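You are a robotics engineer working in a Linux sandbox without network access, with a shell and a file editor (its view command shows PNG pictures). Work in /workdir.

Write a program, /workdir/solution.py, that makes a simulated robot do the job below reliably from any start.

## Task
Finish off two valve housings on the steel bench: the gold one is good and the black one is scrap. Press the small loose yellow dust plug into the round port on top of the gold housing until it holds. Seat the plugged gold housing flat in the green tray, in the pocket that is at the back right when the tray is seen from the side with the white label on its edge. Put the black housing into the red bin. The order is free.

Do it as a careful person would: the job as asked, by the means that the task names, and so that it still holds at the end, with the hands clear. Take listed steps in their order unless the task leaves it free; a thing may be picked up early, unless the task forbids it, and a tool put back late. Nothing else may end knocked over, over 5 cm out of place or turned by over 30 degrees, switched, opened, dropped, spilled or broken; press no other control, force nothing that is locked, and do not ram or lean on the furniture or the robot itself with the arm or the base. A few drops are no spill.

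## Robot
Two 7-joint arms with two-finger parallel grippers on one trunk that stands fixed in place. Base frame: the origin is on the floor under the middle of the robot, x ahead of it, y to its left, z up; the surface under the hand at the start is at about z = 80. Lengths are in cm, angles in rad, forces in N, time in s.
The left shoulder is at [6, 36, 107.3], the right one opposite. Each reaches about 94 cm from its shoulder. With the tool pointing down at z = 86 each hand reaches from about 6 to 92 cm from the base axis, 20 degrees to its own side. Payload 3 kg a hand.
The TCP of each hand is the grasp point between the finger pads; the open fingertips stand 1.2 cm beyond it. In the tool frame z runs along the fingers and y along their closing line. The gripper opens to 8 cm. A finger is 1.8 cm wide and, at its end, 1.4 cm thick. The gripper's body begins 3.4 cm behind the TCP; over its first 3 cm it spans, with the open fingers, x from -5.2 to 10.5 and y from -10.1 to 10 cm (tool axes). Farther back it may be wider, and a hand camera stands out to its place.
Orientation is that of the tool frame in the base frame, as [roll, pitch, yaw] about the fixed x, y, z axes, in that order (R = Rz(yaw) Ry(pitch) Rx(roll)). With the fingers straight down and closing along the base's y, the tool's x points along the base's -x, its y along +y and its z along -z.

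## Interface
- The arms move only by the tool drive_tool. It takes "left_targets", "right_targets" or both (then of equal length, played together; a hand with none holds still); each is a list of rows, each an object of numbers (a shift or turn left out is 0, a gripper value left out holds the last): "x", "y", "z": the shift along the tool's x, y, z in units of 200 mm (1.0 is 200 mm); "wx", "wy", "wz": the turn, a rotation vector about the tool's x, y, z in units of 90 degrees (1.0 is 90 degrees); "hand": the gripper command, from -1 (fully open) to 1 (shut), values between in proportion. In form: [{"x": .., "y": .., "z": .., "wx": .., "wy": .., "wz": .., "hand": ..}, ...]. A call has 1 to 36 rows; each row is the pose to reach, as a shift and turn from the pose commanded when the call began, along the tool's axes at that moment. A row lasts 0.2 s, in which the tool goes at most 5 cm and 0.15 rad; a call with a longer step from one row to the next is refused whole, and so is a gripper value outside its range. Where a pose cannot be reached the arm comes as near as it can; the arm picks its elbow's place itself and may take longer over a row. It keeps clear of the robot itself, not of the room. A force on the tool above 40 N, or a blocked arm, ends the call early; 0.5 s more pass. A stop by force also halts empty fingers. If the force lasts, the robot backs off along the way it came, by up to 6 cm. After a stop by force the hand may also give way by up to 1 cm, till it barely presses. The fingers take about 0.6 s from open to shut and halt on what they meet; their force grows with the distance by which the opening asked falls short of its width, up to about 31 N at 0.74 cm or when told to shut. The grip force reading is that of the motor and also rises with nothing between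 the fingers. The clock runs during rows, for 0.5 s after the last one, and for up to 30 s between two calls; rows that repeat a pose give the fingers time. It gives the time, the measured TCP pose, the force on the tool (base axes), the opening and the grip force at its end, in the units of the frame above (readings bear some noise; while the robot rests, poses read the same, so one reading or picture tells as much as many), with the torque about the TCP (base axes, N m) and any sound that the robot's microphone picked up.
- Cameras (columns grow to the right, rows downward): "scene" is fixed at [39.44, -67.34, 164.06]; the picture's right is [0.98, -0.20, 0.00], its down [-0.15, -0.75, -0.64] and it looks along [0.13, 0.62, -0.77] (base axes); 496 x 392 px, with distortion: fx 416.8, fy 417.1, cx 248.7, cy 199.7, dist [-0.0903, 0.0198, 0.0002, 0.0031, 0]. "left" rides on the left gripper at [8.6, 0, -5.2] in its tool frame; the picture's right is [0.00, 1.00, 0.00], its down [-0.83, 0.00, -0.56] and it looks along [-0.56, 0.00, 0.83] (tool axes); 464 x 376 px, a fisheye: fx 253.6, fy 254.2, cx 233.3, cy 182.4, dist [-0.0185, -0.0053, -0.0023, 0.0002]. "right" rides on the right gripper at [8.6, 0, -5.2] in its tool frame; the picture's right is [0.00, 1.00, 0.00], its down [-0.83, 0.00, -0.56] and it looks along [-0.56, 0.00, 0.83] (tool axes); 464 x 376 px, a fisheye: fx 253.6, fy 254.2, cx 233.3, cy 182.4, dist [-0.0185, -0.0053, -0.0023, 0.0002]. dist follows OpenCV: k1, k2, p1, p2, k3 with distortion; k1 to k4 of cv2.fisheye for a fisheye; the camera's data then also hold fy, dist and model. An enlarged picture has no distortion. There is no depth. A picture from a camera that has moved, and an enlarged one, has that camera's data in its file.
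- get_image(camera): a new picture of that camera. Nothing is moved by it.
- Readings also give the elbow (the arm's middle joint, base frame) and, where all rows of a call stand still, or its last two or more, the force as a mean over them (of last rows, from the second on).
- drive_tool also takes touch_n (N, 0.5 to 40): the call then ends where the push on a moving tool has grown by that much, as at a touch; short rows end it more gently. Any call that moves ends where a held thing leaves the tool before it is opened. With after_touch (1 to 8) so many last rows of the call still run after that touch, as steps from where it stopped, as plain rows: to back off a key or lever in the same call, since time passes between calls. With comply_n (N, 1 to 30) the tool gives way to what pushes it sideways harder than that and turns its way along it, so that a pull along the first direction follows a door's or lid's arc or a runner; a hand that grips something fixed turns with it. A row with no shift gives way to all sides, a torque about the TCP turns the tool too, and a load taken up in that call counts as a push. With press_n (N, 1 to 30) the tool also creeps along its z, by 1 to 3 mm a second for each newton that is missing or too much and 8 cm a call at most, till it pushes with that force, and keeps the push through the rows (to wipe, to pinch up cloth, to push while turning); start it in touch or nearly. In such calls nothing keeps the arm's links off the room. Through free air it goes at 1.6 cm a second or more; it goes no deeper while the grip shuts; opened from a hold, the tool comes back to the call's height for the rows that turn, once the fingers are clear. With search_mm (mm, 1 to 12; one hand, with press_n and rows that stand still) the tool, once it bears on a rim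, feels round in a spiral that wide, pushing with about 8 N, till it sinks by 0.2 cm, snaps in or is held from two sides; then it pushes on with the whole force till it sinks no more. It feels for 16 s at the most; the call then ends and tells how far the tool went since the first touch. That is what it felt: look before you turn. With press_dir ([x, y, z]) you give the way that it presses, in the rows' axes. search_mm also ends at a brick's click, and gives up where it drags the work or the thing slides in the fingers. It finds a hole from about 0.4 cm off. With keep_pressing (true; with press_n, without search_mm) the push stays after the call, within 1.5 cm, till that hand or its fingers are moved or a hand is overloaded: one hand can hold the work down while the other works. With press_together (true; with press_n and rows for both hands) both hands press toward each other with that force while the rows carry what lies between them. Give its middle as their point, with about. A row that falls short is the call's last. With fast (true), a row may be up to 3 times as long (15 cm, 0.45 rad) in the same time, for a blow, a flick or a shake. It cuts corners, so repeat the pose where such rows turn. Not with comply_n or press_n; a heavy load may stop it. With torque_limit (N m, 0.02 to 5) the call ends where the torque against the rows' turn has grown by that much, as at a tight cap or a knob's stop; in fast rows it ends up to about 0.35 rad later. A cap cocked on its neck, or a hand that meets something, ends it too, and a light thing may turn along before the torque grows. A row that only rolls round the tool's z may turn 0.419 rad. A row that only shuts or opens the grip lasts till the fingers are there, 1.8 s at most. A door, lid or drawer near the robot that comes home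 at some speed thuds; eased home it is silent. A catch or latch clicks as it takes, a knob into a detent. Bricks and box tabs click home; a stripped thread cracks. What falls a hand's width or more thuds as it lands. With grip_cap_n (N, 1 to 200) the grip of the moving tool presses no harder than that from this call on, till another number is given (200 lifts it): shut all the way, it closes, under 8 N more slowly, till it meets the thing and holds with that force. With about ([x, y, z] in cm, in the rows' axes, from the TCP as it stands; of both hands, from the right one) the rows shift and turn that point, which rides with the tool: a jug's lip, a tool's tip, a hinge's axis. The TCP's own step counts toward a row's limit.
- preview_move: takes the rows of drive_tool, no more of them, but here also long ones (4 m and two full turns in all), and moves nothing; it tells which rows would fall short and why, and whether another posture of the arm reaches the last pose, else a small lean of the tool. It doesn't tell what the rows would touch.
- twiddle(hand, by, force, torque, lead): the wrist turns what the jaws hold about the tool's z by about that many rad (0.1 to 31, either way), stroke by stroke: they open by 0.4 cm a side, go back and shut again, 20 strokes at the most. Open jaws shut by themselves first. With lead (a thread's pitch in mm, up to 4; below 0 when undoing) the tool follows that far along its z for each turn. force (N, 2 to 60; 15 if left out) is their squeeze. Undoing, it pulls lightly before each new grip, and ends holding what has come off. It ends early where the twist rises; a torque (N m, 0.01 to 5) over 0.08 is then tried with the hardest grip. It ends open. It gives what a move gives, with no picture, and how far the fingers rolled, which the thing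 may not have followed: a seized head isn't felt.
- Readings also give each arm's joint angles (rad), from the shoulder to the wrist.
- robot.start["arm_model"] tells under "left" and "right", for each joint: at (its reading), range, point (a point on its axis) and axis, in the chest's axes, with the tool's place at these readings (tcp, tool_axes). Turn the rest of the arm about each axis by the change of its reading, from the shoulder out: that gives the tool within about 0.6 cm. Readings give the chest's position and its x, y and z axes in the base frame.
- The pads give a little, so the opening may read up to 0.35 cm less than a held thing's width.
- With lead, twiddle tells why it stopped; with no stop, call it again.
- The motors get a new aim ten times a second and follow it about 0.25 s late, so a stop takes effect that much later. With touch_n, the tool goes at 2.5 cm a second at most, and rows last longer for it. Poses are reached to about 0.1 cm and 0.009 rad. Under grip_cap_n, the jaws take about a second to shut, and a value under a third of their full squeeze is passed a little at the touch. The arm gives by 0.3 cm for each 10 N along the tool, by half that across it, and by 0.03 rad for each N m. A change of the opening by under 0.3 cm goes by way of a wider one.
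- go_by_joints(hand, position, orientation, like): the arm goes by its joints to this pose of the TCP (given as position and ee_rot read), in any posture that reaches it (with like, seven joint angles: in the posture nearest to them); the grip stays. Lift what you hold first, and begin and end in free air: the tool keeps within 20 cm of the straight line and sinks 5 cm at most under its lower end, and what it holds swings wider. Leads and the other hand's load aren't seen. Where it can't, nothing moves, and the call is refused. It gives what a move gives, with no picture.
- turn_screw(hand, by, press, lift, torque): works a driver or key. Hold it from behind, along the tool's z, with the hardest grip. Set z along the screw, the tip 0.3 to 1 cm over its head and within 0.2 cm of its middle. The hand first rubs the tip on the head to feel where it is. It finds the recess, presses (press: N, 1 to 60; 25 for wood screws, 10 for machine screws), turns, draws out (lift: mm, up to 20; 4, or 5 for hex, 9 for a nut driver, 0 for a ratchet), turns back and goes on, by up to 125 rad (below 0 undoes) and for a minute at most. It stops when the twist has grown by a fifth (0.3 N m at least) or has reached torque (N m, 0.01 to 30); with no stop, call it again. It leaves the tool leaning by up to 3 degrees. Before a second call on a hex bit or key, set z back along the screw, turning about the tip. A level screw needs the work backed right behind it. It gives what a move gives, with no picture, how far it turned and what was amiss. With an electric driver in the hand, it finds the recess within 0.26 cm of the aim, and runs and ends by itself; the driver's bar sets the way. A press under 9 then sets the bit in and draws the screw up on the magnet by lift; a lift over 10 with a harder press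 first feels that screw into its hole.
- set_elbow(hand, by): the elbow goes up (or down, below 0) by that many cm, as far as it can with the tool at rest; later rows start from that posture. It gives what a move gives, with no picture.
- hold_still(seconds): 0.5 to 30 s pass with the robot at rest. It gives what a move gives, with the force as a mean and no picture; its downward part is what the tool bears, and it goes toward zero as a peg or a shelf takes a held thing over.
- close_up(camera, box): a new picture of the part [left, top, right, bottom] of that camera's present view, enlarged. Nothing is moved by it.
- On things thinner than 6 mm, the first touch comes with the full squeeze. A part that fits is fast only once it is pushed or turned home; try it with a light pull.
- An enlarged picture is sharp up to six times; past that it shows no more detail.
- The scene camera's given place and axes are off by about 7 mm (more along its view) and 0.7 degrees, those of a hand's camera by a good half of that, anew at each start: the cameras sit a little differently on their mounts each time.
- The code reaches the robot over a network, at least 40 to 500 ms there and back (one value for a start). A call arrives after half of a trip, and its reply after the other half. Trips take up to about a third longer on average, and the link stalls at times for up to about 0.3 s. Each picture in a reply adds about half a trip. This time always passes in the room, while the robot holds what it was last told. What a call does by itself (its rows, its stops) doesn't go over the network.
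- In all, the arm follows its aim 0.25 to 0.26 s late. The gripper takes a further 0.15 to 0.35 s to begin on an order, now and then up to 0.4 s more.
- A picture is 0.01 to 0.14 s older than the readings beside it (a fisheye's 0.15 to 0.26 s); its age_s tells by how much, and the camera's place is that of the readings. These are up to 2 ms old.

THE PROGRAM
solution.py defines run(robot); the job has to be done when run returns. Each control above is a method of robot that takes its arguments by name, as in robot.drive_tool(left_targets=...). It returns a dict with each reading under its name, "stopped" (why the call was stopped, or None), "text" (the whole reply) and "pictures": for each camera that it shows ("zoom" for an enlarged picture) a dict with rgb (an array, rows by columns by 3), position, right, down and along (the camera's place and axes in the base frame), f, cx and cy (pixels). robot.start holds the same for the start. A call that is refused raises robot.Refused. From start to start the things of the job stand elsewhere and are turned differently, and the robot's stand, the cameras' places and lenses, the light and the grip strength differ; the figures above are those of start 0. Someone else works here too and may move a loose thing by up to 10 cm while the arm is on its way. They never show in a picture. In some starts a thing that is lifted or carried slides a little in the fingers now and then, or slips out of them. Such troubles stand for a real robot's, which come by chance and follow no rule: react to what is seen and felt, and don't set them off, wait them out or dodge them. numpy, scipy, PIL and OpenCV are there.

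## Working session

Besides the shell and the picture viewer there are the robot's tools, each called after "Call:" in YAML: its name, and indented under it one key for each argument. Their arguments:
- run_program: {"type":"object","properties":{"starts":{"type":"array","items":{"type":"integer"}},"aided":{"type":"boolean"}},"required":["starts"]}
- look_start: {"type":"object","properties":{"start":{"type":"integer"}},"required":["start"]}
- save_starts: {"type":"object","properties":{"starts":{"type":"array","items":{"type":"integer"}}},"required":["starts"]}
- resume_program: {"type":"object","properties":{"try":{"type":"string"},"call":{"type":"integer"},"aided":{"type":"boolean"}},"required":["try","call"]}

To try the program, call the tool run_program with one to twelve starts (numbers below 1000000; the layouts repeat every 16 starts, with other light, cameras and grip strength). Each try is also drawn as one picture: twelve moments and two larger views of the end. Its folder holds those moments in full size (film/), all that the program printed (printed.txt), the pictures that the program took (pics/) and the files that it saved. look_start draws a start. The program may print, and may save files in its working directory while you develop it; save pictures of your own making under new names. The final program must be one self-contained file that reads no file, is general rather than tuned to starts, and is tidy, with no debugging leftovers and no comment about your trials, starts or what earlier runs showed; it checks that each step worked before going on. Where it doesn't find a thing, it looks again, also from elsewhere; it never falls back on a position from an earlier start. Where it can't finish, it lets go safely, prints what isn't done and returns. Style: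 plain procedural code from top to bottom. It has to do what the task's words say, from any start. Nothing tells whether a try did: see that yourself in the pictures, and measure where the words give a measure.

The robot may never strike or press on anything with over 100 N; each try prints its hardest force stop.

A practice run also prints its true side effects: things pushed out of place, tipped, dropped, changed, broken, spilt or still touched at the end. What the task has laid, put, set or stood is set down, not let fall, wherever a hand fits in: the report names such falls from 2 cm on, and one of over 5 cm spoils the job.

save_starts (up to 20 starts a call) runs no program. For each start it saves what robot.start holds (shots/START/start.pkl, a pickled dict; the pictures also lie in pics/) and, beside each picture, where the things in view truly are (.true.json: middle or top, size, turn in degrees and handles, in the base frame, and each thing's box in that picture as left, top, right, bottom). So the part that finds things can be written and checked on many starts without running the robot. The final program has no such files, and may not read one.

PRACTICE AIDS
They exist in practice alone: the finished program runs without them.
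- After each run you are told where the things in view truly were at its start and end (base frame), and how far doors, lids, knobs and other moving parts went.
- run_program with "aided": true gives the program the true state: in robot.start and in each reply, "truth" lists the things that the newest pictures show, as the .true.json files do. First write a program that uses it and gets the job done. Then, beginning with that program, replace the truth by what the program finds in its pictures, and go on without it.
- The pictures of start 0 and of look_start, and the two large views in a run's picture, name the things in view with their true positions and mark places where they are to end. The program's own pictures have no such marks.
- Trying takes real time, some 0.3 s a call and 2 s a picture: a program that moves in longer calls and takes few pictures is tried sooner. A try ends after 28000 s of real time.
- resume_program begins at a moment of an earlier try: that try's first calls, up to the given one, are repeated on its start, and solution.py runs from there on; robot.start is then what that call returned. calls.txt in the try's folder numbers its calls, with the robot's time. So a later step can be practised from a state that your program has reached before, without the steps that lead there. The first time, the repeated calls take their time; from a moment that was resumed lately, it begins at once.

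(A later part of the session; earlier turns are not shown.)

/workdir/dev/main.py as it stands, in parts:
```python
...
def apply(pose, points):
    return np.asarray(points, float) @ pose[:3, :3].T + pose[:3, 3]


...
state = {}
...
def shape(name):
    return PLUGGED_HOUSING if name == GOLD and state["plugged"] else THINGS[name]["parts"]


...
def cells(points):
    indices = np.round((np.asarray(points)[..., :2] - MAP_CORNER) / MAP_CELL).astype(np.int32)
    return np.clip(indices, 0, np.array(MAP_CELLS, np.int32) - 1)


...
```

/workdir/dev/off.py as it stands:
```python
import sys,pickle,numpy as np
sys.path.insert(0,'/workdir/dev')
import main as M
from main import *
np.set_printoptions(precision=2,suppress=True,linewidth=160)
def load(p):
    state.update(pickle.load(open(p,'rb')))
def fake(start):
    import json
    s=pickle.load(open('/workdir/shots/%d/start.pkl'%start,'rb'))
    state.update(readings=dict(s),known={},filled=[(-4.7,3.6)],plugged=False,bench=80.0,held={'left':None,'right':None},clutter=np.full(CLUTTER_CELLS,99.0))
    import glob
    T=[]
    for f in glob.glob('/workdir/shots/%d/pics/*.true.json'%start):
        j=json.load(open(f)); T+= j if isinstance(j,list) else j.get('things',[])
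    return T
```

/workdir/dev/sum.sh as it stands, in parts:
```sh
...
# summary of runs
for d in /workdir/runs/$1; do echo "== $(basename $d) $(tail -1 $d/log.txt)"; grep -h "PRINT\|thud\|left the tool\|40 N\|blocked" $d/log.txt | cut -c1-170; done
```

Call:
run_program:
  starts: [2,3,4,5,6,7,8]
  aided: true

```text
start 2: the program ran to its end; ended at 229 s after 132 calls; force stops 0; side effects: none; picture: runs/019_start2/film.png
truly, at the start (base frame, cm): valve housing middle [51.1, -5.3, 81.1], turned -134.0 degrees; green tray fourth pocket top [79.6, 0.2, 80.8], turned -92.0 degrees; valve housing middle [58.2, -14.6, 81.1], turned -62.0 degrees; reject bin top [54.9, -44.3, 80.4], turned -18.0 degrees; reject bin middle [54.9, -44.3, 86.2], turned -18.0 degrees; code reader middle [77.4, -24.9, 88.3], turned -160.0 degrees; dust plug middle [54.0, 13.0, 81.0], turned -90.0 degrees; valve housing middle [72.5, 22.2, 81.9], turned -89.0 degrees; sponge middle [76.0, -14.0, 81.6]
truly, at the end (base frame, cm): valve housing middle [79.6, 0.2, 81.9], turned -92.0 degrees; green tray fourth pocket top [79.6, 0.2, 80.8], turned -92.0 degrees; valve housing middle [53.1, -46.3, 81.5], turned 163.0 degrees; reject bin top [54.9, -44.3, 80.4], turned -18.0 degrees; reject bin middle [54.9, -44.3, 86.2], turned -18.0 degrees; cell lamp switch middle [74.5, 43.2, 86.7], turned to 90.0 degrees (shut 0.0, open 90.0); start button middle [74.5, 48.2, 86.2], slid to -0.0 (shut 0.0, open 0.4); reset button middle [74.5, 52.8, 86.2], slid to -0.0 (shut 0.0, open 0.4); valve housing middle [72.3, 31.6, 81.9], turned -89.0 degrees; shuttle switch middle [74.5, 58.2, 86.7], turned to 0.0 degrees (shut 0.0, open 90.0)
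truly, parts that move: cell lamp switch turns from 0 (shut) to 90 (open) degrees: 90 at the start, 90 to 90 on the way, 90 at the end; start button slides from 0 (shut) to 4 (open) mm: -0 at the start, -0 to -0 on the way, -0 at the end; reset button slides from 0 (shut) to 4 (open) mm: -0 at the start, -0 to -0 on the way, -0 at the end; shuttle switch turns from 0 (shut) to 90 (open) degrees: 0 at the start, 0 to 0 on the way, 0 at the end; gauge plunger slides from 0 (shut) to 29 (open) mm: -0 at the start, -0 to -0 on the way, -0 at the end; test button slides from 0 (shut) to 4 (open) mm: -0 at the start, -0 to -0 on the way, -0 at the end; tools drawer slides from 0 (shut) to 400 (open) mm: 0 at the start, 0 to 0 on the way, 0 at the end; spares drawer slides from 0 (shut) to 400 (open) mm: 0 at the start, 0 to 0 on the way, 0 at the end
41s Could not put the black housing into the bin this time: the black housing is no longer where it was seen
229s The job is done.

start 3: the program ran to its end; ended at 344 s after 206 calls; force stops 0; side effects: none; picture: runs/019_start3/film.png
truly, at the start (base frame, cm): valve housing middle [62.7, -7.0, 81.1], turned -19.0 degrees; green tray fourth pocket top [84.6, 0.2, 80.8], turned -92.0 degrees; valve housing middle [54.1, -11.5, 81.1], turned 70.0 degrees; reject bin top [58.8, -40.9, 80.4], turned -8.0 degrees; reject bin middle [58.8, -40.9, 86.2], turned -8.0 degrees; code reader middle [82.4, -24.9, 88.3], turned -160.0 degrees; dust plug middle [59.0, 13.0, 81.0], turned -90.0 degrees
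truly, at the end (base frame, cm): valve housing middle [84.8, 0.1, 81.9], turned 87.0 degrees; green tray fourth pocket top [84.6, 0.2, 80.8], turned -92.0 degrees; valve housing middle [61.1, -46.3, 83.4], turned 110.0 degrees; reject bin top [58.8, -40.9, 80.4], turned -8.0 degrees; reject bin middle [58.8, -40.9, 86.2], turned -8.0 degrees; cell lamp switch middle [79.5, 43.2, 86.7], turned to 90.0 degrees (shut 0.0, open 90.0)
truly, parts that move: cell lamp switch turns from 0 (shut) to 90 (open) degrees: 90 at the start, 90 to 90 on the way, 90 at the end; tools drawer slides from 0 (shut) to 400 (open) mm: 0 at the start, 0 to 0 on the way, 0 at the end; ultrasonic bath timer knob turns from 0 (shut) to 270 (open) degrees: 0 at the start, 0 to 0 on the way, 0 at the end; spray bottle trigger turns from 0 (shut) to 20 (open) degrees: -0 at the start, -0 to -0 on the way, -0 at the end; start button slides from 0 (shut) to 4 (open) mm: -0 at the start, -0 to -0 on the way, -0 at the end; reset button slides from 0 (shut) to 4 (open) mm: -0 at the start, -0 to -0 on the way, -0 at the end; parts scale tare button slides from 0 (shut) to 2 (open) mm: -0 at the start, -0 to -0 on the way, -0 at the end; test button slides from 0 (shut) to 4 (open) mm: -0 at the start, -0 to -0 on the way, -0 at the end
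61s Could not put the black housing into the bin this time: the black housing slipped out of the fingers
170s Could not seat the gold housing in the tray this time: the gold housing slipped out of the fingers
289s Could not seat the gold housing in the tray this time: the gold housing slipped out of the fingers
344s The job is done.

start 4: the program ran to its end; ended at 341 s after 212 calls; force stops 0; side effects: none; picture: runs/019_start4/film.png
truly, at the start (base frame, cm): valve housing middle [55.0, 6.3, 81.1], turned -44.0 degrees; green tray fourth pocket top [74.6, 5.2, 80.8], turned -92.0 degrees; valve housing middle [39.4, -0.1, 81.1], turned -75.0 degrees; reject bin top [54.2, -39.5, 80.4], turned -9.0 degrees; reject bin middle [54.2, -39.5, 86.2], turned -9.0 degrees; code reader middle [72.4, -19.9, 88.3], turned -160.0 degrees; dust plug middle [74.8, 15.9, 83.5], turned -92.0 degrees; valve housing middle [67.5, 27.2, 81.9], turned -88.0 degrees; valve housing middle [75.0, 14.6, 81.9], turned -92.0 degrees; dust plug middle [49.0, 18.0, 81.0], turned -90.0 degrees; part tray middle [71.2, 10.0, 80.8], turned -92.0 degrees; valve housing middle [74.7, 27.4, 81.9], turned -88.0 degrees; route card middle [69.0, -37.0, 80.1], turned -87.0 degrees; valve housing middle [67.3, 36.6, 81.9], turned -88.0 degrees; part tray middle [71.0, 32.0, 80.8], turned -88.0 degrees
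truly, at the end (base frame, cm): valve housing middle [74.8, 5.3, 81.9], turned 88.0 degrees; green tray fourth pocket top [74.7, 5.2, 80.8], turned -92.0 degrees; valve housing middle [52.6, -41.9, 81.5], turned 171.0 degrees; reject bin top [54.2, -39.5, 80.4], turned -9.0 degrees; reject bin middle [54.2, -39.5, 86.2], turned -9.0 degrees; cell lamp switch middle [69.5, 48.2, 86.7], turned to 90.0 degrees (shut 0.0, open 90.0); start button middle [69.5, 53.2, 86.2], slid to -0.0 (shut 0.0, open 0.4); valve housing middle [67.3, 36.6, 81.9], turned -88.0 degrees; reset button middle [69.5, 57.8, 86.2], slid to -0.0 (shut 0.0, open 0.4); valve housing middle [67.5, 27.2, 81.9], turned -88.0 degrees; route card middle [69.0, -37.0, 80.1], turned -87.0 degrees; part tray middle [71.0, 32.0, 80.8], turned -88.0 degrees; ink pad middle [73.0, -52.0, 80.8], turned -93.0 degrees; shuttle switch middle [69.5, 63.2, 86.7], turned to 0.0 degrees (shut 0.0, open 90.0); code reader middle [72.4, -19.9, 88.3], turned -160.0 degrees
truly, parts that move: cell lamp switch turns from 0 (shut) to 90 (open) degrees: 90 at the start, 90 to 90 on the way, 90 at the end; start button slides from 0 (shut) to 4 (open) mm: -0 at the start, -0 to -0 on the way, -0 at the end; reset button slides from 0 (shut) to 4 (open) mm: -0 at the start, -0 to -0 on the way, -0 at the end; shuttle switch turns from 0 (shut) to 90 (open) degrees: 0 at the start, 0 to 0 on the way, 0 at the end; tools drawer slides from 0 (shut) to 400 (open) mm: 0 at the start, 0 to 0 on the way, 0 at the end; spares drawer slides from 0 (shut) to 400 (open) mm: 0 at the start, 0 to 0 on the way, 0 at the end; ultrasonic bath timer knob turns from 0 (shut) to 270 (open) degrees: 0 at the start, 0 to 0 on the way, 0 at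 the end; ultrasonic bath power button slides from 0 (shut) to 2 (open) mm: -0 at the start, -0 to -0 on the way, -0 at the end
169s Could not seat the gold housing in the tray this time: the gold housing slipped out of the fingers
205s Could not seat the gold housing in the tray this time: the gold housing slipped out of the fingers
239s Could not seat the gold housing in the tray this time: the gold housing slipped out of the fingers
277s Could not seat the gold housing in the tray this time: the gold housing slipped out of the fingers
341s The job is done.

start 5: the program ran to its end; ended at 226 s after 132 calls; force stops 0; side effects: none; picture: runs/019_start5/film.png
truly, at the start (base frame, cm): valve housing middle [61.6, 7.9, 81.1], turned 170.0 degrees; green tray fourth pocket top [84.6, 5.2, 80.8], turned -92.0 degrees; valve housing middle [49.6, 0.8, 81.1], turned 129.0 degrees; reject bin top [56.9, -28.3, 80.4], turned -164.0 degrees; reject bin middle [56.9, -28.3, 86.2], turned -164.0 degrees; code reader middle [82.4, -19.9, 88.3], turned -160.0 degrees; dust plug middle [59.0, 18.0, 81.0], turned -90.0 degrees; route card middle [79.0, -37.0, 80.1], turned -87.0 degrees; valve housing middle [77.5, 27.2, 81.9], turned -89.0 degrees; dust plug middle [84.8, 15.9, 83.5], turned -92.0 degrees; valve housing middle [77.3, 36.6, 81.9], turned -89.0 degrees; sponge middle [81.0, -9.0, 81.6]; part tray middle [81.2, 10.0, 80.8], turned -92.0 degrees; rubber stamp middle [90.0, -34.0, 83.9], turned -86.0 degrees; valve housing middle [85.0, 14.6, 81.9], turned -92.0 degrees; part tray middle [81.0, 32.0, 80.8], turned -89.0 degrees
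truly, at the end (base frame, cm): valve housing middle [84.7, 5.2, 81.9], turned 87.0 degrees; green tray fourth pocket top [84.6, 5.2, 80.8], turned -92.0 degrees; valve housing middle [55.3, -26.3, 81.5], turned -165.0 degrees; reject bin top [56.9, -28.3, 80.4], turned -164.0 degrees; reject bin middle [56.9, -28.3, 86.2], turned -164.0 degrees
truly, parts that move: tools drawer slides from 0 (shut) to 400 (open) mm: 0 at the start, 0 to 0 on the way, 0 at the end; spares drawer slides from 0 (shut) to 400 (open) mm: 0 at the start, 0 to 0 on the way, 0 at the end; cell lamp switch turns from 0 (shut) to 90 (open) degrees: 90 at the start, 90 to 90 on the way, 90 at the end; test button slides from 0 (shut) to 4 (open) mm: -0 at the start, -0 to -0 on the way, -0 at the end; start button slides from 0 (shut) to 4 (open) mm: -0 at the start, -0 to -0 on the way, -0 at the end; reset button slides from 0 (shut) to 4 (open) mm: -0 at the start, -0 to -0 on the way, -0 at the end; gauge plunger slides from 0 (shut) to 29 (open) mm: -0 at the start, -0 to -0 on the way, -0 at the end
40s Could not put the black housing into the bin this time: the black housing is no longer where it was seen
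226s The job is done.

start 6: the program ran to its end; ended at 416 s after 215 calls; force stops 0; side effects: none; picture: runs/019_start6/film.png
truly, at the start (base frame, cm): valve housing middle [59.5, 2.4, 81.1], turned 107.0 degrees; green tray fourth pocket top [74.6, 10.2, 80.8], turned -92.0 degrees; valve housing middle [39.8, -2.1, 81.1], turned 43.0 degrees; reject bin top [54.0, -23.3, 80.4], turned 2.0 degrees; code reader middle [72.4, -14.9, 88.3], turned -160.0 degrees; reject bin middle [54.0, -23.3, 86.2], turned 2.0 degrees; dust plug middle [49.0, 23.0, 81.0], turned -90.0 degrees; dust plug middle [74.8, 20.9, 83.5], turned -92.0 degrees; valve housing middle [67.5, 32.2, 81.9], turned -89.0 degrees; sponge middle [71.0, -4.0, 81.6]; part tray middle [71.2, 15.0, 80.8], turned -92.0 degrees; valve housing middle [75.0, 19.6, 81.9], turned -92.0 degrees
truly, at the end (base frame, cm): valve housing middle [74.5, 10.3, 81.9], turned -92.0 degrees; green tray fourth pocket top [74.6, 10.2, 80.8], turned -92.0 degrees; valve housing middle [52.7, -25.5, 81.5], turned -178.0 degrees; reject bin top [54.0, -23.3, 80.4], turned 2.0 degrees; reject bin middle [54.0, -23.3, 86.2], turned 2.0 degrees; cell lamp switch middle [69.5, 53.2, 86.7], turned to 90.0 degrees (shut 0.0, open 90.0); valve housing middle [67.3, 41.6, 81.9], turned -89.0 degrees; valve housing middle [67.5, 32.2, 81.9], turned -89.0 degrees; start button middle [69.5, 58.2, 86.2], slid to -0.0 (shut 0.0, open 0.4); part tray middle [71.0, 37.0, 80.8], turned -89.0 degrees; ink pad middle [73.0, -47.0, 80.8], turned -93.0 degrees; route card middle [69.0, -32.0, 80.1], turned -87.0 degrees; reset button middle [69.5, 62.8, 86.2], slid to -0.0 (shut 0.0, open 0.4)
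truly, parts that move: cell lamp switch turns from 0 (shut) to 90 (open) degrees: 90 at the start, 90 to 90 on the way, 90 at the end; start button slides from 0 (shut) to 4 (open) mm: -0 at the start, -0 to -0 on the way, -0 at the end; reset button slides from 0 (shut) to 4 (open) mm: -0 at the start, -0 to -0 on the way, -0 at the end; ultrasonic bath timer knob turns from 0 (shut) to 270 (open) degrees: 0 at the start, 0 to 0 on the way, 0 at the end; test button slides from 0 (shut) to 4 (open) mm: -0 at the start, -0 to -0 on the way, -0 at the end; gauge plunger slides from 0 (shut) to 29 (open) mm: -0 at the start, -0 to -0 on the way, -0 at the end; tester clamp turns from 0 (shut) to 100 (open) degrees: 100 at the start, 100 to 100 on the way, 100 at the end; parts scale tare button slides from 0 (shut) to 2 (open) mm: -0 at the start, -0 to -0 on the way, -0 at the end
191s Could not seat the gold housing in the tray this time: the left hand has no free way
242s Could not seat the gold housing in the tray this time: the left hand has no free way
294s Could not seat the gold housing in the tray this time: the left hand has no free way
416s The job is done.

start 7: the program ran to its end; ended at 505 s after 263 calls; force stops 0; side effects: marked/cap on the floor; picture: runs/019_start7/film.png
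truly, at the start (base frame, cm): valve housing middle [46.6, 4.4, 81.1], turned -28.0 degrees; green tray fourth pocket top [79.6, 10.2, 80.8], turned -92.0 degrees; valve housing middle [58.4, -1.5, 81.1], turned 53.0 degrees; reject bin top [51.4, -35.9, 80.4], turned 113.0 degrees; reject bin middle [51.4, -35.9, 86.2], turned 113.0 degrees; code reader middle [77.4, -14.9, 88.3], turned -160.0 degrees; dust plug middle [54.0, 23.0, 81.0], turned -90.0 degrees; route card middle [74.0, -32.0, 80.1], turned -87.0 degrees
truly, at the end (base frame, cm): valve housing middle [46.6, 4.4, 81.1], turned -28.0 degrees; green tray fourth pocket top [79.6, 10.2, 80.8], turned -92.0 degrees; valve housing middle [53.1, -34.3, 81.5], turned -67.0 degrees; reject bin top [51.4, -35.9, 80.4], turned 113.0 degrees; reject bin middle [51.4, -35.9, 86.2], turned 113.0 degrees; part tray middle [76.2, 15.0, 80.8], turned -92.0 degrees; dust plug middle [79.8, 20.9, 83.5], turned -92.0 degrees; sponge middle [76.0, -4.0, 81.6]; valve housing middle [80.0, 19.6, 81.9], turned -92.0 degrees; code reader middle [77.4, -14.9, 88.3], turned -160.0 degrees; valve housing middle [72.5, 32.2, 81.9], turned -89.0 degrees
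truly, parts that move: cell lamp switch turns from 0 (shut) to 90 (open) degrees: 90 at the start, 90 to 90 on the way, 90 at the end; gauge plunger slides from 0 (shut) to 29 (open) mm: -0 at the start, -0 to -0 on the way, -0 at the end; test button slides from 0 (shut) to 4 (open) mm: -0 at the start, -0 to -0 on the way, -0 at the end; tools drawer slides from 0 (shut) to 400 (open) mm: 0 at the start, 0 to 0 on the way, 0 at the end; ultrasonic bath timer knob turns from 0 (shut) to 270 (open) degrees: 0 at the start, 0 to 0 on the way, 0 at the end; ultrasonic bath power button slides from 0 (shut) to 2 (open) mm: -0 at the start, -0 to -0 on the way, -0 at the end; spray bottle trigger turns from 0 (shut) to 20 (open) degrees: -0 at the start, -0 to -0 on the way, -0 at the end; start button slides from 0 (shut) to 4 (open) mm: -0 at the start, -0 to -0 on the way, -0 at the end
57s Could not put the black housing into the bin this time: the black housing is no longer where it was seen
133s Could not put the black housing into the bin this time: the black housing slipped out of the fingers
252s Could not press the plug into the gold housing this time: the plug slipped out of the fingers
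311s Could not press the plug into the gold housing this time: the plug slipped out of the fingers
371s Could not press the plug into the gold housing this time: the left hand did not get to its goal (stopped in row 13 (left hand): the held thing left the tool; the commanded pose is now the measured one)
375s Could not set the load back this time: the plug slipped out of the fingers
440s Could not press the plug into the gold housing this time: the plug is nowhere to be seen
502s Could not press the plug into the gold housing this time: the plug is nowhere to be seen

start 8: the program ran to its end; ended at 327 s after 216 calls; force stops 0; side effects: none; picture: runs/019_start8/film.png
truly, at the start (base frame, cm): valve housing middle [43.6, 5.7, 81.1], turned -178.0 degrees; green tray fourth pocket top [74.6, 5.2, 80.8], turned -92.0 degrees; valve housing middle [56.5, -9.0, 81.1], turned 2.0 degrees; reject bin top [54.6, -40.8, 80.4], turned 1.0 degrees; valve housing middle [67.5, 27.2, 81.9], turned -88.0 degrees; dust plug middle [74.8, 15.9, 83.5], turned -92.0 degrees; reject bin middle [54.6, -40.8, 86.2], turned 1.0 degrees; valve housing middle [74.7, 27.4, 81.9], turned -88.0 degrees; valve housing middle [75.0, 14.6, 81.9], turned -92.0 degrees; valve housing middle [67.3, 36.6, 81.9], turned -88.0 degrees; dust plug middle [49.0, 18.0, 81.0], turned -90.0 degrees; part tray middle [71.0, 32.0, 80.8], turned -88.0 degrees; part tray middle [71.2, 10.0, 80.8], turned -92.0 degrees; code reader middle [72.4, -19.9, 88.3], turned -160.0 degrees; cell lamp switch middle [69.5, 48.2, 86.7], turned to 90.0 degrees (shut 0.0, open 90.0); start button middle [69.5, 53.2, 86.2], slid to -0.0 (shut 0.0, open 0.4)
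truly, at the end (base frame, cm): valve housing middle [74.8, 5.1, 81.9], turned -91.0 degrees; green tray fourth pocket top [74.7, 5.2, 80.8], turned -92.0 degrees; valve housing middle [53.8, -43.3, 81.5], turned -178.0 degrees; reject bin top [54.6, -40.8, 80.4], turned 1.0 degrees; reject bin middle [54.6, -40.8, 86.2], turned 1.0 degrees; cell lamp switch middle [69.5, 48.2, 86.7], turned to 90.0 degrees (shut 0.0, open 90.0); start button middle [69.5, 53.2, 86.2], slid to -0.0 (shut 0.0, open 0.4); valve housing middle [67.3, 36.6, 81.9], turned -88.0 degrees; reset button middle [69.5, 57.8, 86.2], slid to -0.0 (shut 0.0, open 0.4); valve housing middle [67.5, 27.2, 81.9], turned -88.0 degrees; route card middle [69.0, -37.0, 80.1], turned -87.0 degrees; part tray middle [71.0, 32.0, 80.8], turned -88.0 degrees; ink pad middle [73.0, -52.0, 80.8], turned -93.0 degrees; shuttle switch middle [69.5, 63.2, 86.7], turned to 0.0 degrees (shut 0.0, open 90.0); code reader middle [72.4, -19.9, 88.3], turned -160.0 degrees
truly, parts that move: cell lamp switch turns from 0 (shut) to 90 (open) degrees: 90 at the start, 90 to 90 on the way, 90 at the end; start button slides from 0 (shut) to 4 (open) mm: -0 at the start, -0 to -0 on the way, -0 at the end; reset button slides from 0 (shut) to 4 (open) mm: -0 at the start, -0 to -0 on the way, -0 at the end; gauge plunger slides from 0 (shut) to 29 (open) mm: -0 at the start, -0 to -0 on the way, -0 at the end; test button slides from 0 (shut) to 4 (open) mm: -0 at the start, -0 to -0 on the way, -0 at the end; ultrasonic bath timer knob turns from 0 (shut) to 270 (open) degrees: 0 at the start, 0 to 0 on the way, 0 at the end; shuttle switch turns from 0 (shut) to 90 (open) degrees: 0 at the start, 0 to 0 on the way,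 0 at the end; tester clamp turns from 0 (shut) to 100 (open) degrees: 100 at the start, 100 to 100 on the way, 100 at the end
51s Could not put the black housing into the bin this time: the black housing slipped out of the fingers
191s Could not seat the gold housing in the tray this time: the gold housing slipped out of the fingers
224s Could not seat the gold housing in the tray this time: the gold housing slipped out of the fingers
256s Could not seat the gold housing in the tray this time: the gold housing can't be made out in the fingers
327s The job is done.
```

```bash
cd /workdir; awk '$1>=225 && $1<=380' runs/019_start7/log.txt | cut -c1-170 | grep -v " set_opening " 
```

```text
  225   l travel 8 [55 10 114 0 14.9 0.1] w 8.0 F [0 0 0] j [0.1 1.6 0.5]
  225 #62 spot plug [54.05 22.93 81.08][2 0 0] S1.00 err[0.1 -0.1 0.1] T(-90.0,0)  
  230   l travel 10 [53.4 30.4 94 -25.1 -10.1 0.2] w 8.0 F [0 0 0] j [0.1 0.5 -0.4]
  230 #63 measure plug [54.04 22.93 81.06][2 0 0] S0.92 err[0 -0.1 0.1] T(-90.0,0)  
  237   l travel 14 [54.1 22.9 86.8 -104.5 -0.1 0] w 3.62 F [0 1 0] j [-0.1 0.5 -1.5]
  237 #64 confirm plug [54.04 22.92 81.02][5 0 0] S0.91 err[0 -0.1 0] T(-90.0,0)  
  239   l pick_up 3 [54.1 22.9 85.7 -100.8 -0.1 0] w 3.62 F [0 1 0] j [-0.1 0.5 -1.4]
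  242   l feel 10 [54 22.8 82.4 -100.8 -0.1 0] w 3.62 F [0 0 1] j [-0.1 0.4 -1.4]
  242 #65 confirm plug [54.05 22.87 81.05][3 0 0] S0.96 err[0 -0.1 0.1] T(-90.0,0)  
  244   l settle 3 [54 22.8 82.2 -102.9 -0.1 0] w 3.62 F [0 0 -1] j [-0.1 0.4 -1.5]
  248   l squeeze 4 [54 22.8 82.2 -103.4 -0.1 0] w 1.31 F [0 0 0] j [-0.1 0.4 -1.5]
  250   l rise 4 [53.9 22.7 84.8 -103.4 -0.1 0] w 1.31 F [0 0 -1] j [-0.1 0.5 -1.5]
  252   l travel 13 [49.3 13.2 85.8 -119.6 -0.2 -0.1] w 0.01 F [1 -1 0] j [-0.1 0.5 -1.5] !! stopped in row 8 (left hand): the held thing left the tool; the commanded pos
  252 PRINT Could not press the plug into the gold housing this time: the plug slipped out of the fingers
  255   l rise 4 [49.4 13.4 90.7 -119.5 -0.2 -0.1] w 1.65 F [1 0 -1] j [0 0.6 -1.6]
  262   l travel 20 [55.1 10 114 -0.1 15.2 0.1] w 7.95 F [0 0 0] j [0.1 1.6 0.4]
  262 #66 spot gold [72.44 -3.63 81.44][84 0 90] S0.47 err[-7.6 -23.2 -0.5] T(-92.0,0)  
  266   l travel 7 [46 -1.9 112 -20.2 28.2 -0.1] w 7.95 F [1 -1 0] j [0.1 1.8 0.4]
  266 #67 spot gold [46.69 4.34 81.09][-28 0 0] S1.00 err[0.1 -0.1 0] T(-28.0,0)  
  270   l travel 11 [49 11.5 94.1 -48.1 -9.9 0.1] w 7.95 F [0 0 1] j [0.1 0.5 -0.4]
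  270 #68 measure gold [46.68 4.34 81.12][-28 0 0] S1.00 err[0.1 -0.1 0] T(-28.0,0)  
  274   l travel 12 [55.1 10.1 114 -0.1 15.1 0.1] w 7.95 F [0 0 -1] j [0.1 1.6 0.4]
  274 #69 spot plug [54.15 22.05 80.79][-139 86 -180] S1.00 err[0.1 0 0.1] T(-47.0,93)  
  278   l travel 10 [53.6 29.6 93.7 -26.3 -9.9 -0.1] w 7.95 F [1 0 -1] j [0.1 0.5 -0.4]
  278 #70 measure plug [54.14 22.03 80.83][-140 86 -180] S0.98 err[0 -0.1 0.1] T(-47.0,93)  
  290   l travel 21 [55 22.8 89.5 -139.7 -32.1 0.2] w 3.62 F [-1 -1 0] j [0.4 1.1 -2.5]
  292   l feel 10 [55.1 22.8 86.2 -139.7 -32.1 0.2] w 3.62 F [-1 -1 0] j [0.4 1.1 -2.6]
  292 #71 confirm plug [54.16 21.97 80.71][-139 86 -180] S1.00 err[0.1 -0.1 0] T(-47.0,93)  
  294   l pick_up 3 [55 22.7 85.1 -139.2 -32.1 0.1] w 3.62 F [0 -1 0] j [0.4 1.1 -2.6]
  297   l feel 10 [55.1 22.7 82 -139.2 -32.1 0.1] w 3.62 F [0 0 0] j [0.4 1 -2.6]
  297 #72 confirm plug [54.12 21.98 80.76][-139 86 -180] S1.00 err[0 -0.1 0.1] T(-47.0,93)  
  299   l settle 3 [55 22.7 81.7 -139.2 -32.1 0.1] w 3.62 F [0 0 0] j [0.4 1 -2.6]
  305   l squeeze 4 [55 22.7 81.7 -139.3 -32.1 0.1] w 1.3 F [0 0 0] j [0.4 1 -2.6]
  306   l rise 4 [55 22.7 84.3 -139.2 -32.1 0.1] w 1.3 F [1 0 -1] j [0.4 1 -2.6]
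  311   l travel 20 [47.7 10.5 86.3 -172.4 32.9 -0.2] w 0.01 F [0 -1 1] j [-1.6 0.3 -1] !! stopped in row 20 (left hand): the held thing left the tool; the commanded pose
  311 PRINT Could not press the plug into the gold housing this time: the plug slipped out of the fingers
  318   l travel 20 [53.4 10.1 107.6 -39.6 19.3 -0.1] w 7.97 F [0 0 0] j [0 1.5 -0.2]
  321   l travel 8 [55 10 114 0.1 15.2 0] w 7.97 F [0 1 0] j [0.1 1.6 0.4]
  321 #73 spot gold [46.64 4.35 81.11][-28 0 0] S1.00 err[0 -0.1 0] T(-28.0,0)  
  326   l travel 12 [48.9 11.5 94 -48 -9.9 0] w 7.97 F [0 0 0] j [0.1 0.5 -0.4]
  326 #74 measure gold [46.64 4.35 81.12][-28 0 0] S1.00 err[0 0 0] T(-28.0,0)  
  329   l travel 12 [55 10 114 0 15.2 -0.1] w 7.97 F [0 1 0] j [0.1 1.6 0.4]
  329 #75 spot plug [52.5 17.21 80.79][54 86 180] S0.98 err[0.1 0 0.1] T(-27.0,93)  
  334   l travel 10 [52.8 24.7 93.7 -32 -9.9 -0.2] w 7.97 F [0 0 0] j [0.1 0.5 -0.4]
  334 #76 measure plug [52.49 17.2 80.79][55 86 180] S0.98 err[0.1 0 0.1] T(-27.0,93)  
  354   l travel 22 [52 16.5 86.3 -125.4 46 0.2] w 3.68 F [0 0 0] j [-1.1 0.9 -0.7]
  354 #77 confirm plug [52.49 17.15 80.75][54 86 180] S0.96 err[0.1 -0.1 0.1] T(-27.0,93)  
  356   l pick_up 3 [52 16.5 85.2 -125.8 46 0.2] w 3.68 F [0 0 0] j [-1.1 0.9 -0.7]
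  359   l feel 10 [52 16.4 82 -125.8 46 0.2] w 3.68 F [0 -1 1] j [-1.1 0.8 -0.6]
  359 #78 confirm plug [52.47 17.16 80.71][54 86 -180] S0.99 err[0.1 0 0] T(-27.0,93)  
  361   l settle 3 [51.9 16.5 81.7 -125.8 46 0.2] w 3.68 F [0 0 0] j [-1.1 0.8 -0.6]
  366   l squeeze 4 [51.9 16.5 81.7 -125.8 46 0.2] w 1.31 F [0 0 -1] j [-1.1 0.8 -0.6]
  368   l rise 4 [51.9 16.5 84.3 -125.8 46 0.2] w 1.31 F [0 0 0] j [-1.1 0.8 -0.7]
  371   l travel 23 [52.3 4.9 97.1 -108.3 8 0.3] w 0.38 F [0 0 1] j [-0.2 0.9 -1.2] !! heard: thud, thud !! stopped in row 13 (left hand): the held thing left the tool; t
  371 PRINT Could not press the plug into the gold housing this time: the left hand did not get to its goal (stopped in row 13 (left hand): the held thing left the tool; 
  375   l travel 13 [52 16.4 84.1 -125.5 45.7 -0.1] w 0.0 F [0 0 0] j [-1.1 0.8 -0.6]
  375 PRINT Could not set the load back this time: the plug slipped out of the fingers
  378   l rise 4 [52 16.4 89 -125.4 45.7 -0.1] w 1.63 F [0 1 -1] j [-1.1 0.9 -0.7]
```

```bash
cd /workdir; for s in 2 5 7; do echo == $s; grep -v "^ *[0-9]*   [lr] " runs/019_start$s/log.txt | grep -B2 -A3 "no longer" | cut -c1-130; done; echo == 6; awk '$1>=180 && $1<=200' runs/019_start6/log.txt | cut -c1-150; awk '$1>=345 && $1<=400' runs/019_start6/log.txt | cut -c1-150;  echo == 8; awk '$1>=245 && $1<=275' runs/019_start8/log.txt | cut -c1-150
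```

```text
== 2
   33 #14 calibrate black [58.12 -14.7 81.15][118 0 0] S0.89 err[-0.1 -0.1 0] T(-62.0,0) mount [-0.05 0.63 -0.39 -0.19 0.21 -0.26]
   41 #15 confirm black [58.12 -14.7 81.15][118 0 0] S0.00 err[5.3 -2.6 0] T(-72.0,0)  
   41 PRINT Could not put the black housing into the bin this time: the black housing is no longer where it was seen
   44 #16 spot bin [54.94 -44.83 86.27][-17 0 0] S0.95 err[0 -0.5 0.1] T(-18.0,0)  
   44 #17 spot black [52.69 -12.15 81.13][108 0 0] S1.00 err[-0.1 0 0] T(-72.0,0)  
   50 #18 measure black [52.7 -12.18 81.19][108 0 0] S1.00 err[-0.1 -0.1 0.1] T(-72.0,0)  
== 5
   33 #14 calibrate black [49.62 0.89 80.96][129 0 0] S0.98 err[0 0.1 -0.1] T(129.0,0) mount [-0.18 0.02 -0.21 0.33 0.3 0.03] 
   40 #15 confirm black [48.83 1.71 80.96][130 0 0] S0.06 err[-2.6 5.7 -0.1] T(132.0,0)  
   40 PRINT Could not put the black housing into the bin this time: the black housing is no longer where it was seen
   47 #16 spot bin [56.93 -28.23 86.1][-164 0 0] S1.00 err[0 0.1 -0.1] T(-164.0,0)  
   47 #17 spot black [51.4 -3.96 80.95][131 0 0] S1.00 err[0 0 -0.1] T(132.0,0)  
   53 #18 measure black [51.41 -3.96 80.98][131 0 0] S0.88 err[0 0 -0.1] T(132.0,0)  
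== 7
   49 #24 calibrate black [58.36 -1.6 81.11][53 0 0] S0.71 err[0 -0.1 0] T(53.0,0) mount [0.15 0 0.44 -0.42 0.26 0.08] 
   57 #25 confirm black [58.36 -1.6 81.11][53 0 0] S0.00 err[8.1 2.3 0] T(71.0,0)  
   57 PRINT Could not put the black housing into the bin this time: the black housing is no longer where it was seen
   63 #26 spot bin [51.37 -36.13 86.25][113 0 0] S0.99 err[0 -0.2 0.1] T(113.0,0)  
   63 #27 spot black [50.25 -4.04 81.1][72 0 0] S0.72 err[-0.1 -0.1 0] T(71.0,0)  
   63 #28 spot black [79.08 -14 83.05][-144 90 -148] S0.54 err[28.8 -10.1 1.9] T(71.0,0)  
== 6
  181   l feel 14 [58.6 1.9 86.9 16.9 -14 0.2] w 8.01 F [0 0 1] j [-0.3 0.5 1.2]
  181 #39 confirm gold [59.45 2.17 81.01][106 0 0] S1.00 err[-0.1 -0.1 -0.1] T(107.0,0)  
  182   l pick_up 3 [58.6 2 85.9 16.4 -14 0.2] w 8.01 F [0 1 -1] j [-0.3 0.5 1.2]
  185   l feel 10 [58.6 1.8 82.6 16.4 -14 0.2] w 8.01 F [-1 0 0] j [-0.3 0.4 1.2]
  185 #40 confirm gold [59.46 2.19 81.05][107 0 0] S0.96 err[0 -0.1 -0.1] T(107.0,0)  
  186   l settle 3 [58.7 1.9 82.3 16.9 -14 0.2] w 8.01 F [0 0 0] j [-0.3 0.4 1.2]
  188   l set_opening 2 [58.7 1.9 82.3 16.9 -14 0.2] w 6.68 F [0 0 0] j [-0.3 0.4 1.2]
  189   l squeeze 4 [58.7 2 82.3 16.9 -14 0.1] w 5.93 F [0 -1 -1] j [-0.3 0.4 1.2]
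  191   l rise 4 [58.7 1.9 84.8 16.9 -14 0.1] w 5.93 F [0 0 -1] j [-0.3 0.5 1.2]
  191 PRINT Could not seat the gold housing in the tray this time: the left hand has no free way
  194   l travel 11 [58.7 2 102.6 16.9 -14 0.1] w 5.93 F [0 0 -1] j [-0.2 0.8 1.1]
  198   l feel 20 [58.6 2 93.7 16.9 -14 0.1] w 5.93 F [0 1 -2] j [-0.3 0.6 1.1]
  346   l squeeze 4 [58.9 1.6 82.4 17 -13.7 -0.2] w 5.95 F [0 0 -1] j [-0.4 0.5 1.2]
  347   l rise 4 [58.9 1.6 85 17 -13.7 -0.1] w 5.95 F [1 0 0] j [-0.3 0.5 1.2]
  352   l travel 20 [55.9 7.7 102.6 -49 -9 -0.2] w 5.95 F [0 0 -2] j [0.1 0.8 -0.4]
  357   l travel 20 [50.6 18.8 111.6 -168.3 -1.1 0] w 5.95 F [0 0 -1] j [0 1.2 -2.6]
  362   l travel 21 [75.3 10.1 94.3 -181.7 -13.7 -0.5] w 5.95 F [0 0 -2] j [0.1 1.5 -2.9]
  367   l feel 23 [75.3 10 85.2 -181.7 -13.7 -0.5] w 5.95 F [0 1 -1] j [0.2 1.4 -2.9]
  367 #56 confirm tray [71.04 15 80.77][-92 0 0] S0.91 err[-0.2 0 0] T(-92.0,0)  
  367 #57 measure_load gold [74.31 9.9 83.87][-92 0 -2] S1.00 err[-0.1 -0.1 0] T(-92.0,0)  inhand [-0.63 0.15 1.5][90 0 -168]
  368   l settle 3 [75.4 10.3 84.5 -182 -11.6 -0.3] w 5.95 F [0 0 -2] j [0.2 1.3 -2.9]
  371   l feel 14 [75.4 10.2 83.3 -182 -11.7 -0.2] w 5.95 F [1 1 1] j [0.2 1.3 -2.9] !! stopped in row 10 (left hand): the force on the tool changed b
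  372   l set_opening 2 [75.4 10.2 83.3 -182 -11.7 -0.2] w 7.55 F [0 0 1] j [0.2 1.3 -2.9]
  374   l rise 4 [75.4 10.3 88.3 -182 -11.7 -0.3] w 7.55 F [0 0 0] j [0.1 1.4 -2.9]
  378   l travel 20 [61.5 10.1 105.9 -57.8 6.7 -0.1] w 7.55 F [0 1 0] j [0.1 1.2 -0.6]
  381   l travel 11 [55.1 10 114 -0.1 15.1 0.1] w 7.55 F [0 -1 -1] j [0.2 1.6 0.4]
  381 #58 spot gold [74.24 10.05 82.3][88 0 -48] S0.89 err[-0.3 -0.2 0.4] T(-92.0,0)  
  389   l travel 11 [74.4 17.4 95.2 -30.8 -9.9 -0.3] w 7.55 F [0 1 1] j [0.4 0.8 -0.5]
  389 #59 measure gold [74.58 10.08 81.68][90 -5 -43] S0.77 err[0.1 -0.2 -0.2] T(-92.0,0)  
  389 #60 measure gold [74.57 10.09 81.69][90 -5 -43] S0.77 err[0.1 -0.2 -0.2] T(-92.0,0)  
  400   l travel 11 [55 10 114 0.2 15 -0.4] w 7.55 F [0 0 0] j [0.2 1.6 0.4]
  400 #61 spot tray [71.08 14.77 80.79][88 0 0] S0.90 err[-0.1 -0.2 0] T(-92.0,0)  
  400 #62 spot gold [75 10.07 81.06][-92 0 0] S0.67 err[0.5 -0.2 -0.8] T(-92.0,0)  
  400 #63 spot gold [67.63 -3.97 81.05][84 0 0] S0.44 err[-6.9 -14.3 -0.8] T(-92.0,0)  
== 8
  247   l feel 10 [53.6 5.5 82.5 -10.2 -0.1 -0.1] w 5.2 F [0 0 1] j [-0.1 0.5 0.5]
  247 #59 confirm gold [53.65 5.58 81.09][170 0 0] S1.00 err[0 -0.1 0] T(170.0,0)  
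  248   l settle 3 [53.6 5.6 82.2 -10.2 -0.1 -0.1] w 5.2 F [0 -1 0] j [-0.1 0.5 0.5]
  249   l set_opening 2 [53.6 5.6 82.2 -10.2 -0.1 -0.1] w 3.49 F [0 0 1] j [-0.1 0.5 0.5]
  251   l squeeze 4 [53.6 5.6 82.2 -10.2 0 -0.1] w 2.79 F [0 0 0] j [-0.1 0.5 0.5]
  252   l rise 4 [53.5 5.6 85 -10.2 -0.1 -0.1] w 2.79 F [0 -1 -1] j [-0.1 0.6 0.5]
  256   l travel 15 [74.6 5.2 85.1 -91.5 -0.2 -0.1] w 1.37 F [-1 -1 0] j [-0.3 1 -1]
  256 #60 confirm tray [71.22 9.86 80.81][-92 0 0] S1.00 err[-0.1 -0.1 0] T(-92.0,0)  
  256 #61 measure_load gold [74.41 5.2 83.88][90 -16 0] S0.12 err[0.7 -0.2 1.2] T(120.0,1)  inhand [-0.05 -0.17 1.18][-1 16 180]
  256 PRINT Could not seat the gold housing in the tray this time: the gold housing can't be made out in the fingers
  260   l travel 15 [53.8 5.7 84.7 -9.8 -0.1 0] w 1.37 F [0 0 0] j [-0.1 0.6 0.5]
  262   l feel 20 [53.6 5.6 83.4 -9.8 -0.1 0] w 1.37 F [0 0 0] j [-0.1 0.6 0.5] !! heard: pop !! stopped in row 9 (left hand): the force on the tool c
  264   l set_opening 2 [53.7 5.6 83.4 -9.8 -0.1 0] w 3.03 F [0 0 0] j [-0.1 0.6 0.5] !! heard: snap
  265   l rise 4 [53.7 5.7 88.4 -9.8 -0.1 0] w 3.03 F [0 -1 1] j [-0.1 0.7 0.5]
  267   l set_opening 2 [53.7 5.7 88.4 -9.8 -0.1 0] w 7.99 F [0 0 0] j [-0.1 0.7 0.5]
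  269   l travel 9 [55 10 114 0 14.9 -0.1] w 7.99 F [0 0 1] j [0.1 1.6 0.4]
  269 #62 spot tray [71.25 9.83 80.84][88 0 0] S0.90 err[-0.1 -0.2 0] T(-92.0,0)  
  269 #63 spot gold [53.34 4.62 81.1][22 0 0] S0.99 err[-0.1 -0.1 0] T(-158.0,0)  
  275   l travel 12 [55.1 11.8 94 -43.7 -10.1 0.1] w 7.99 F [1 -1 0] j [0.1 0.5 -0.4]
  275 #64 measure gold [53.33 4.62 81.11][22 0 0] S0.78 err[-0.1 -0.1 0] T(-158.0,0)  
  275 #65 measure gold [53.33 4.62 81.1][-158 0 0] S1.00 err[-0.1 -0.1 0] T(-158.0,0)  
```

```bash
cd /workdir/dev; cat > t7.py <<'EOF'
from off import *
import glob,sys
ims=[]
for d in sorted(glob.glob('/workdir/runs/'+sys.argv[1])):
    fs=sorted(glob.glob(d+'/state*.pkl'))
    if not fs: continue
    load(fs[0]); h=np.clip(state['clutter']-80,0,22)
    im=cv2.applyColorMap((h/22*255).astype(np.uint8),cv2.COLORMAP_JET); im[h==0]=40
    for n,p in state['known'].items():
        for part in shape(n): cv2.polylines(im,[cv2.convexHull(cells(apply(p,part))[:,::-1].copy())],True,(255,255,255),1)
    for x in range(20,110,10): cv2.line(im,(0,(x-20)*5),(704,(x-20)*5),(90,90,90),1)
    for y in range(-70,70,10): cv2.line(im,((y+75)*5,0),((y+75)*5,448),(90,90,90) if y else (160,160,160),1)
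    im=cv2.resize(im[::-1,::-1],None,fx=.75,fy=.75,interpolation=cv2.INTER_AREA); cv2.putText(im,d[-10:],(3,330),0,.6,(255,255,255),1); ims.append(im)
while len(ims)%3: ims.append(ims[0]*0)
cv2.imwrite('/workdir/view/clutter.png',np.vstack([np.hstack(ims[i:i+3]) for i in range(0,len(ims),3)]))
EOF
python3 t7.py '01[89]_*'
```

```text
(no output)
```

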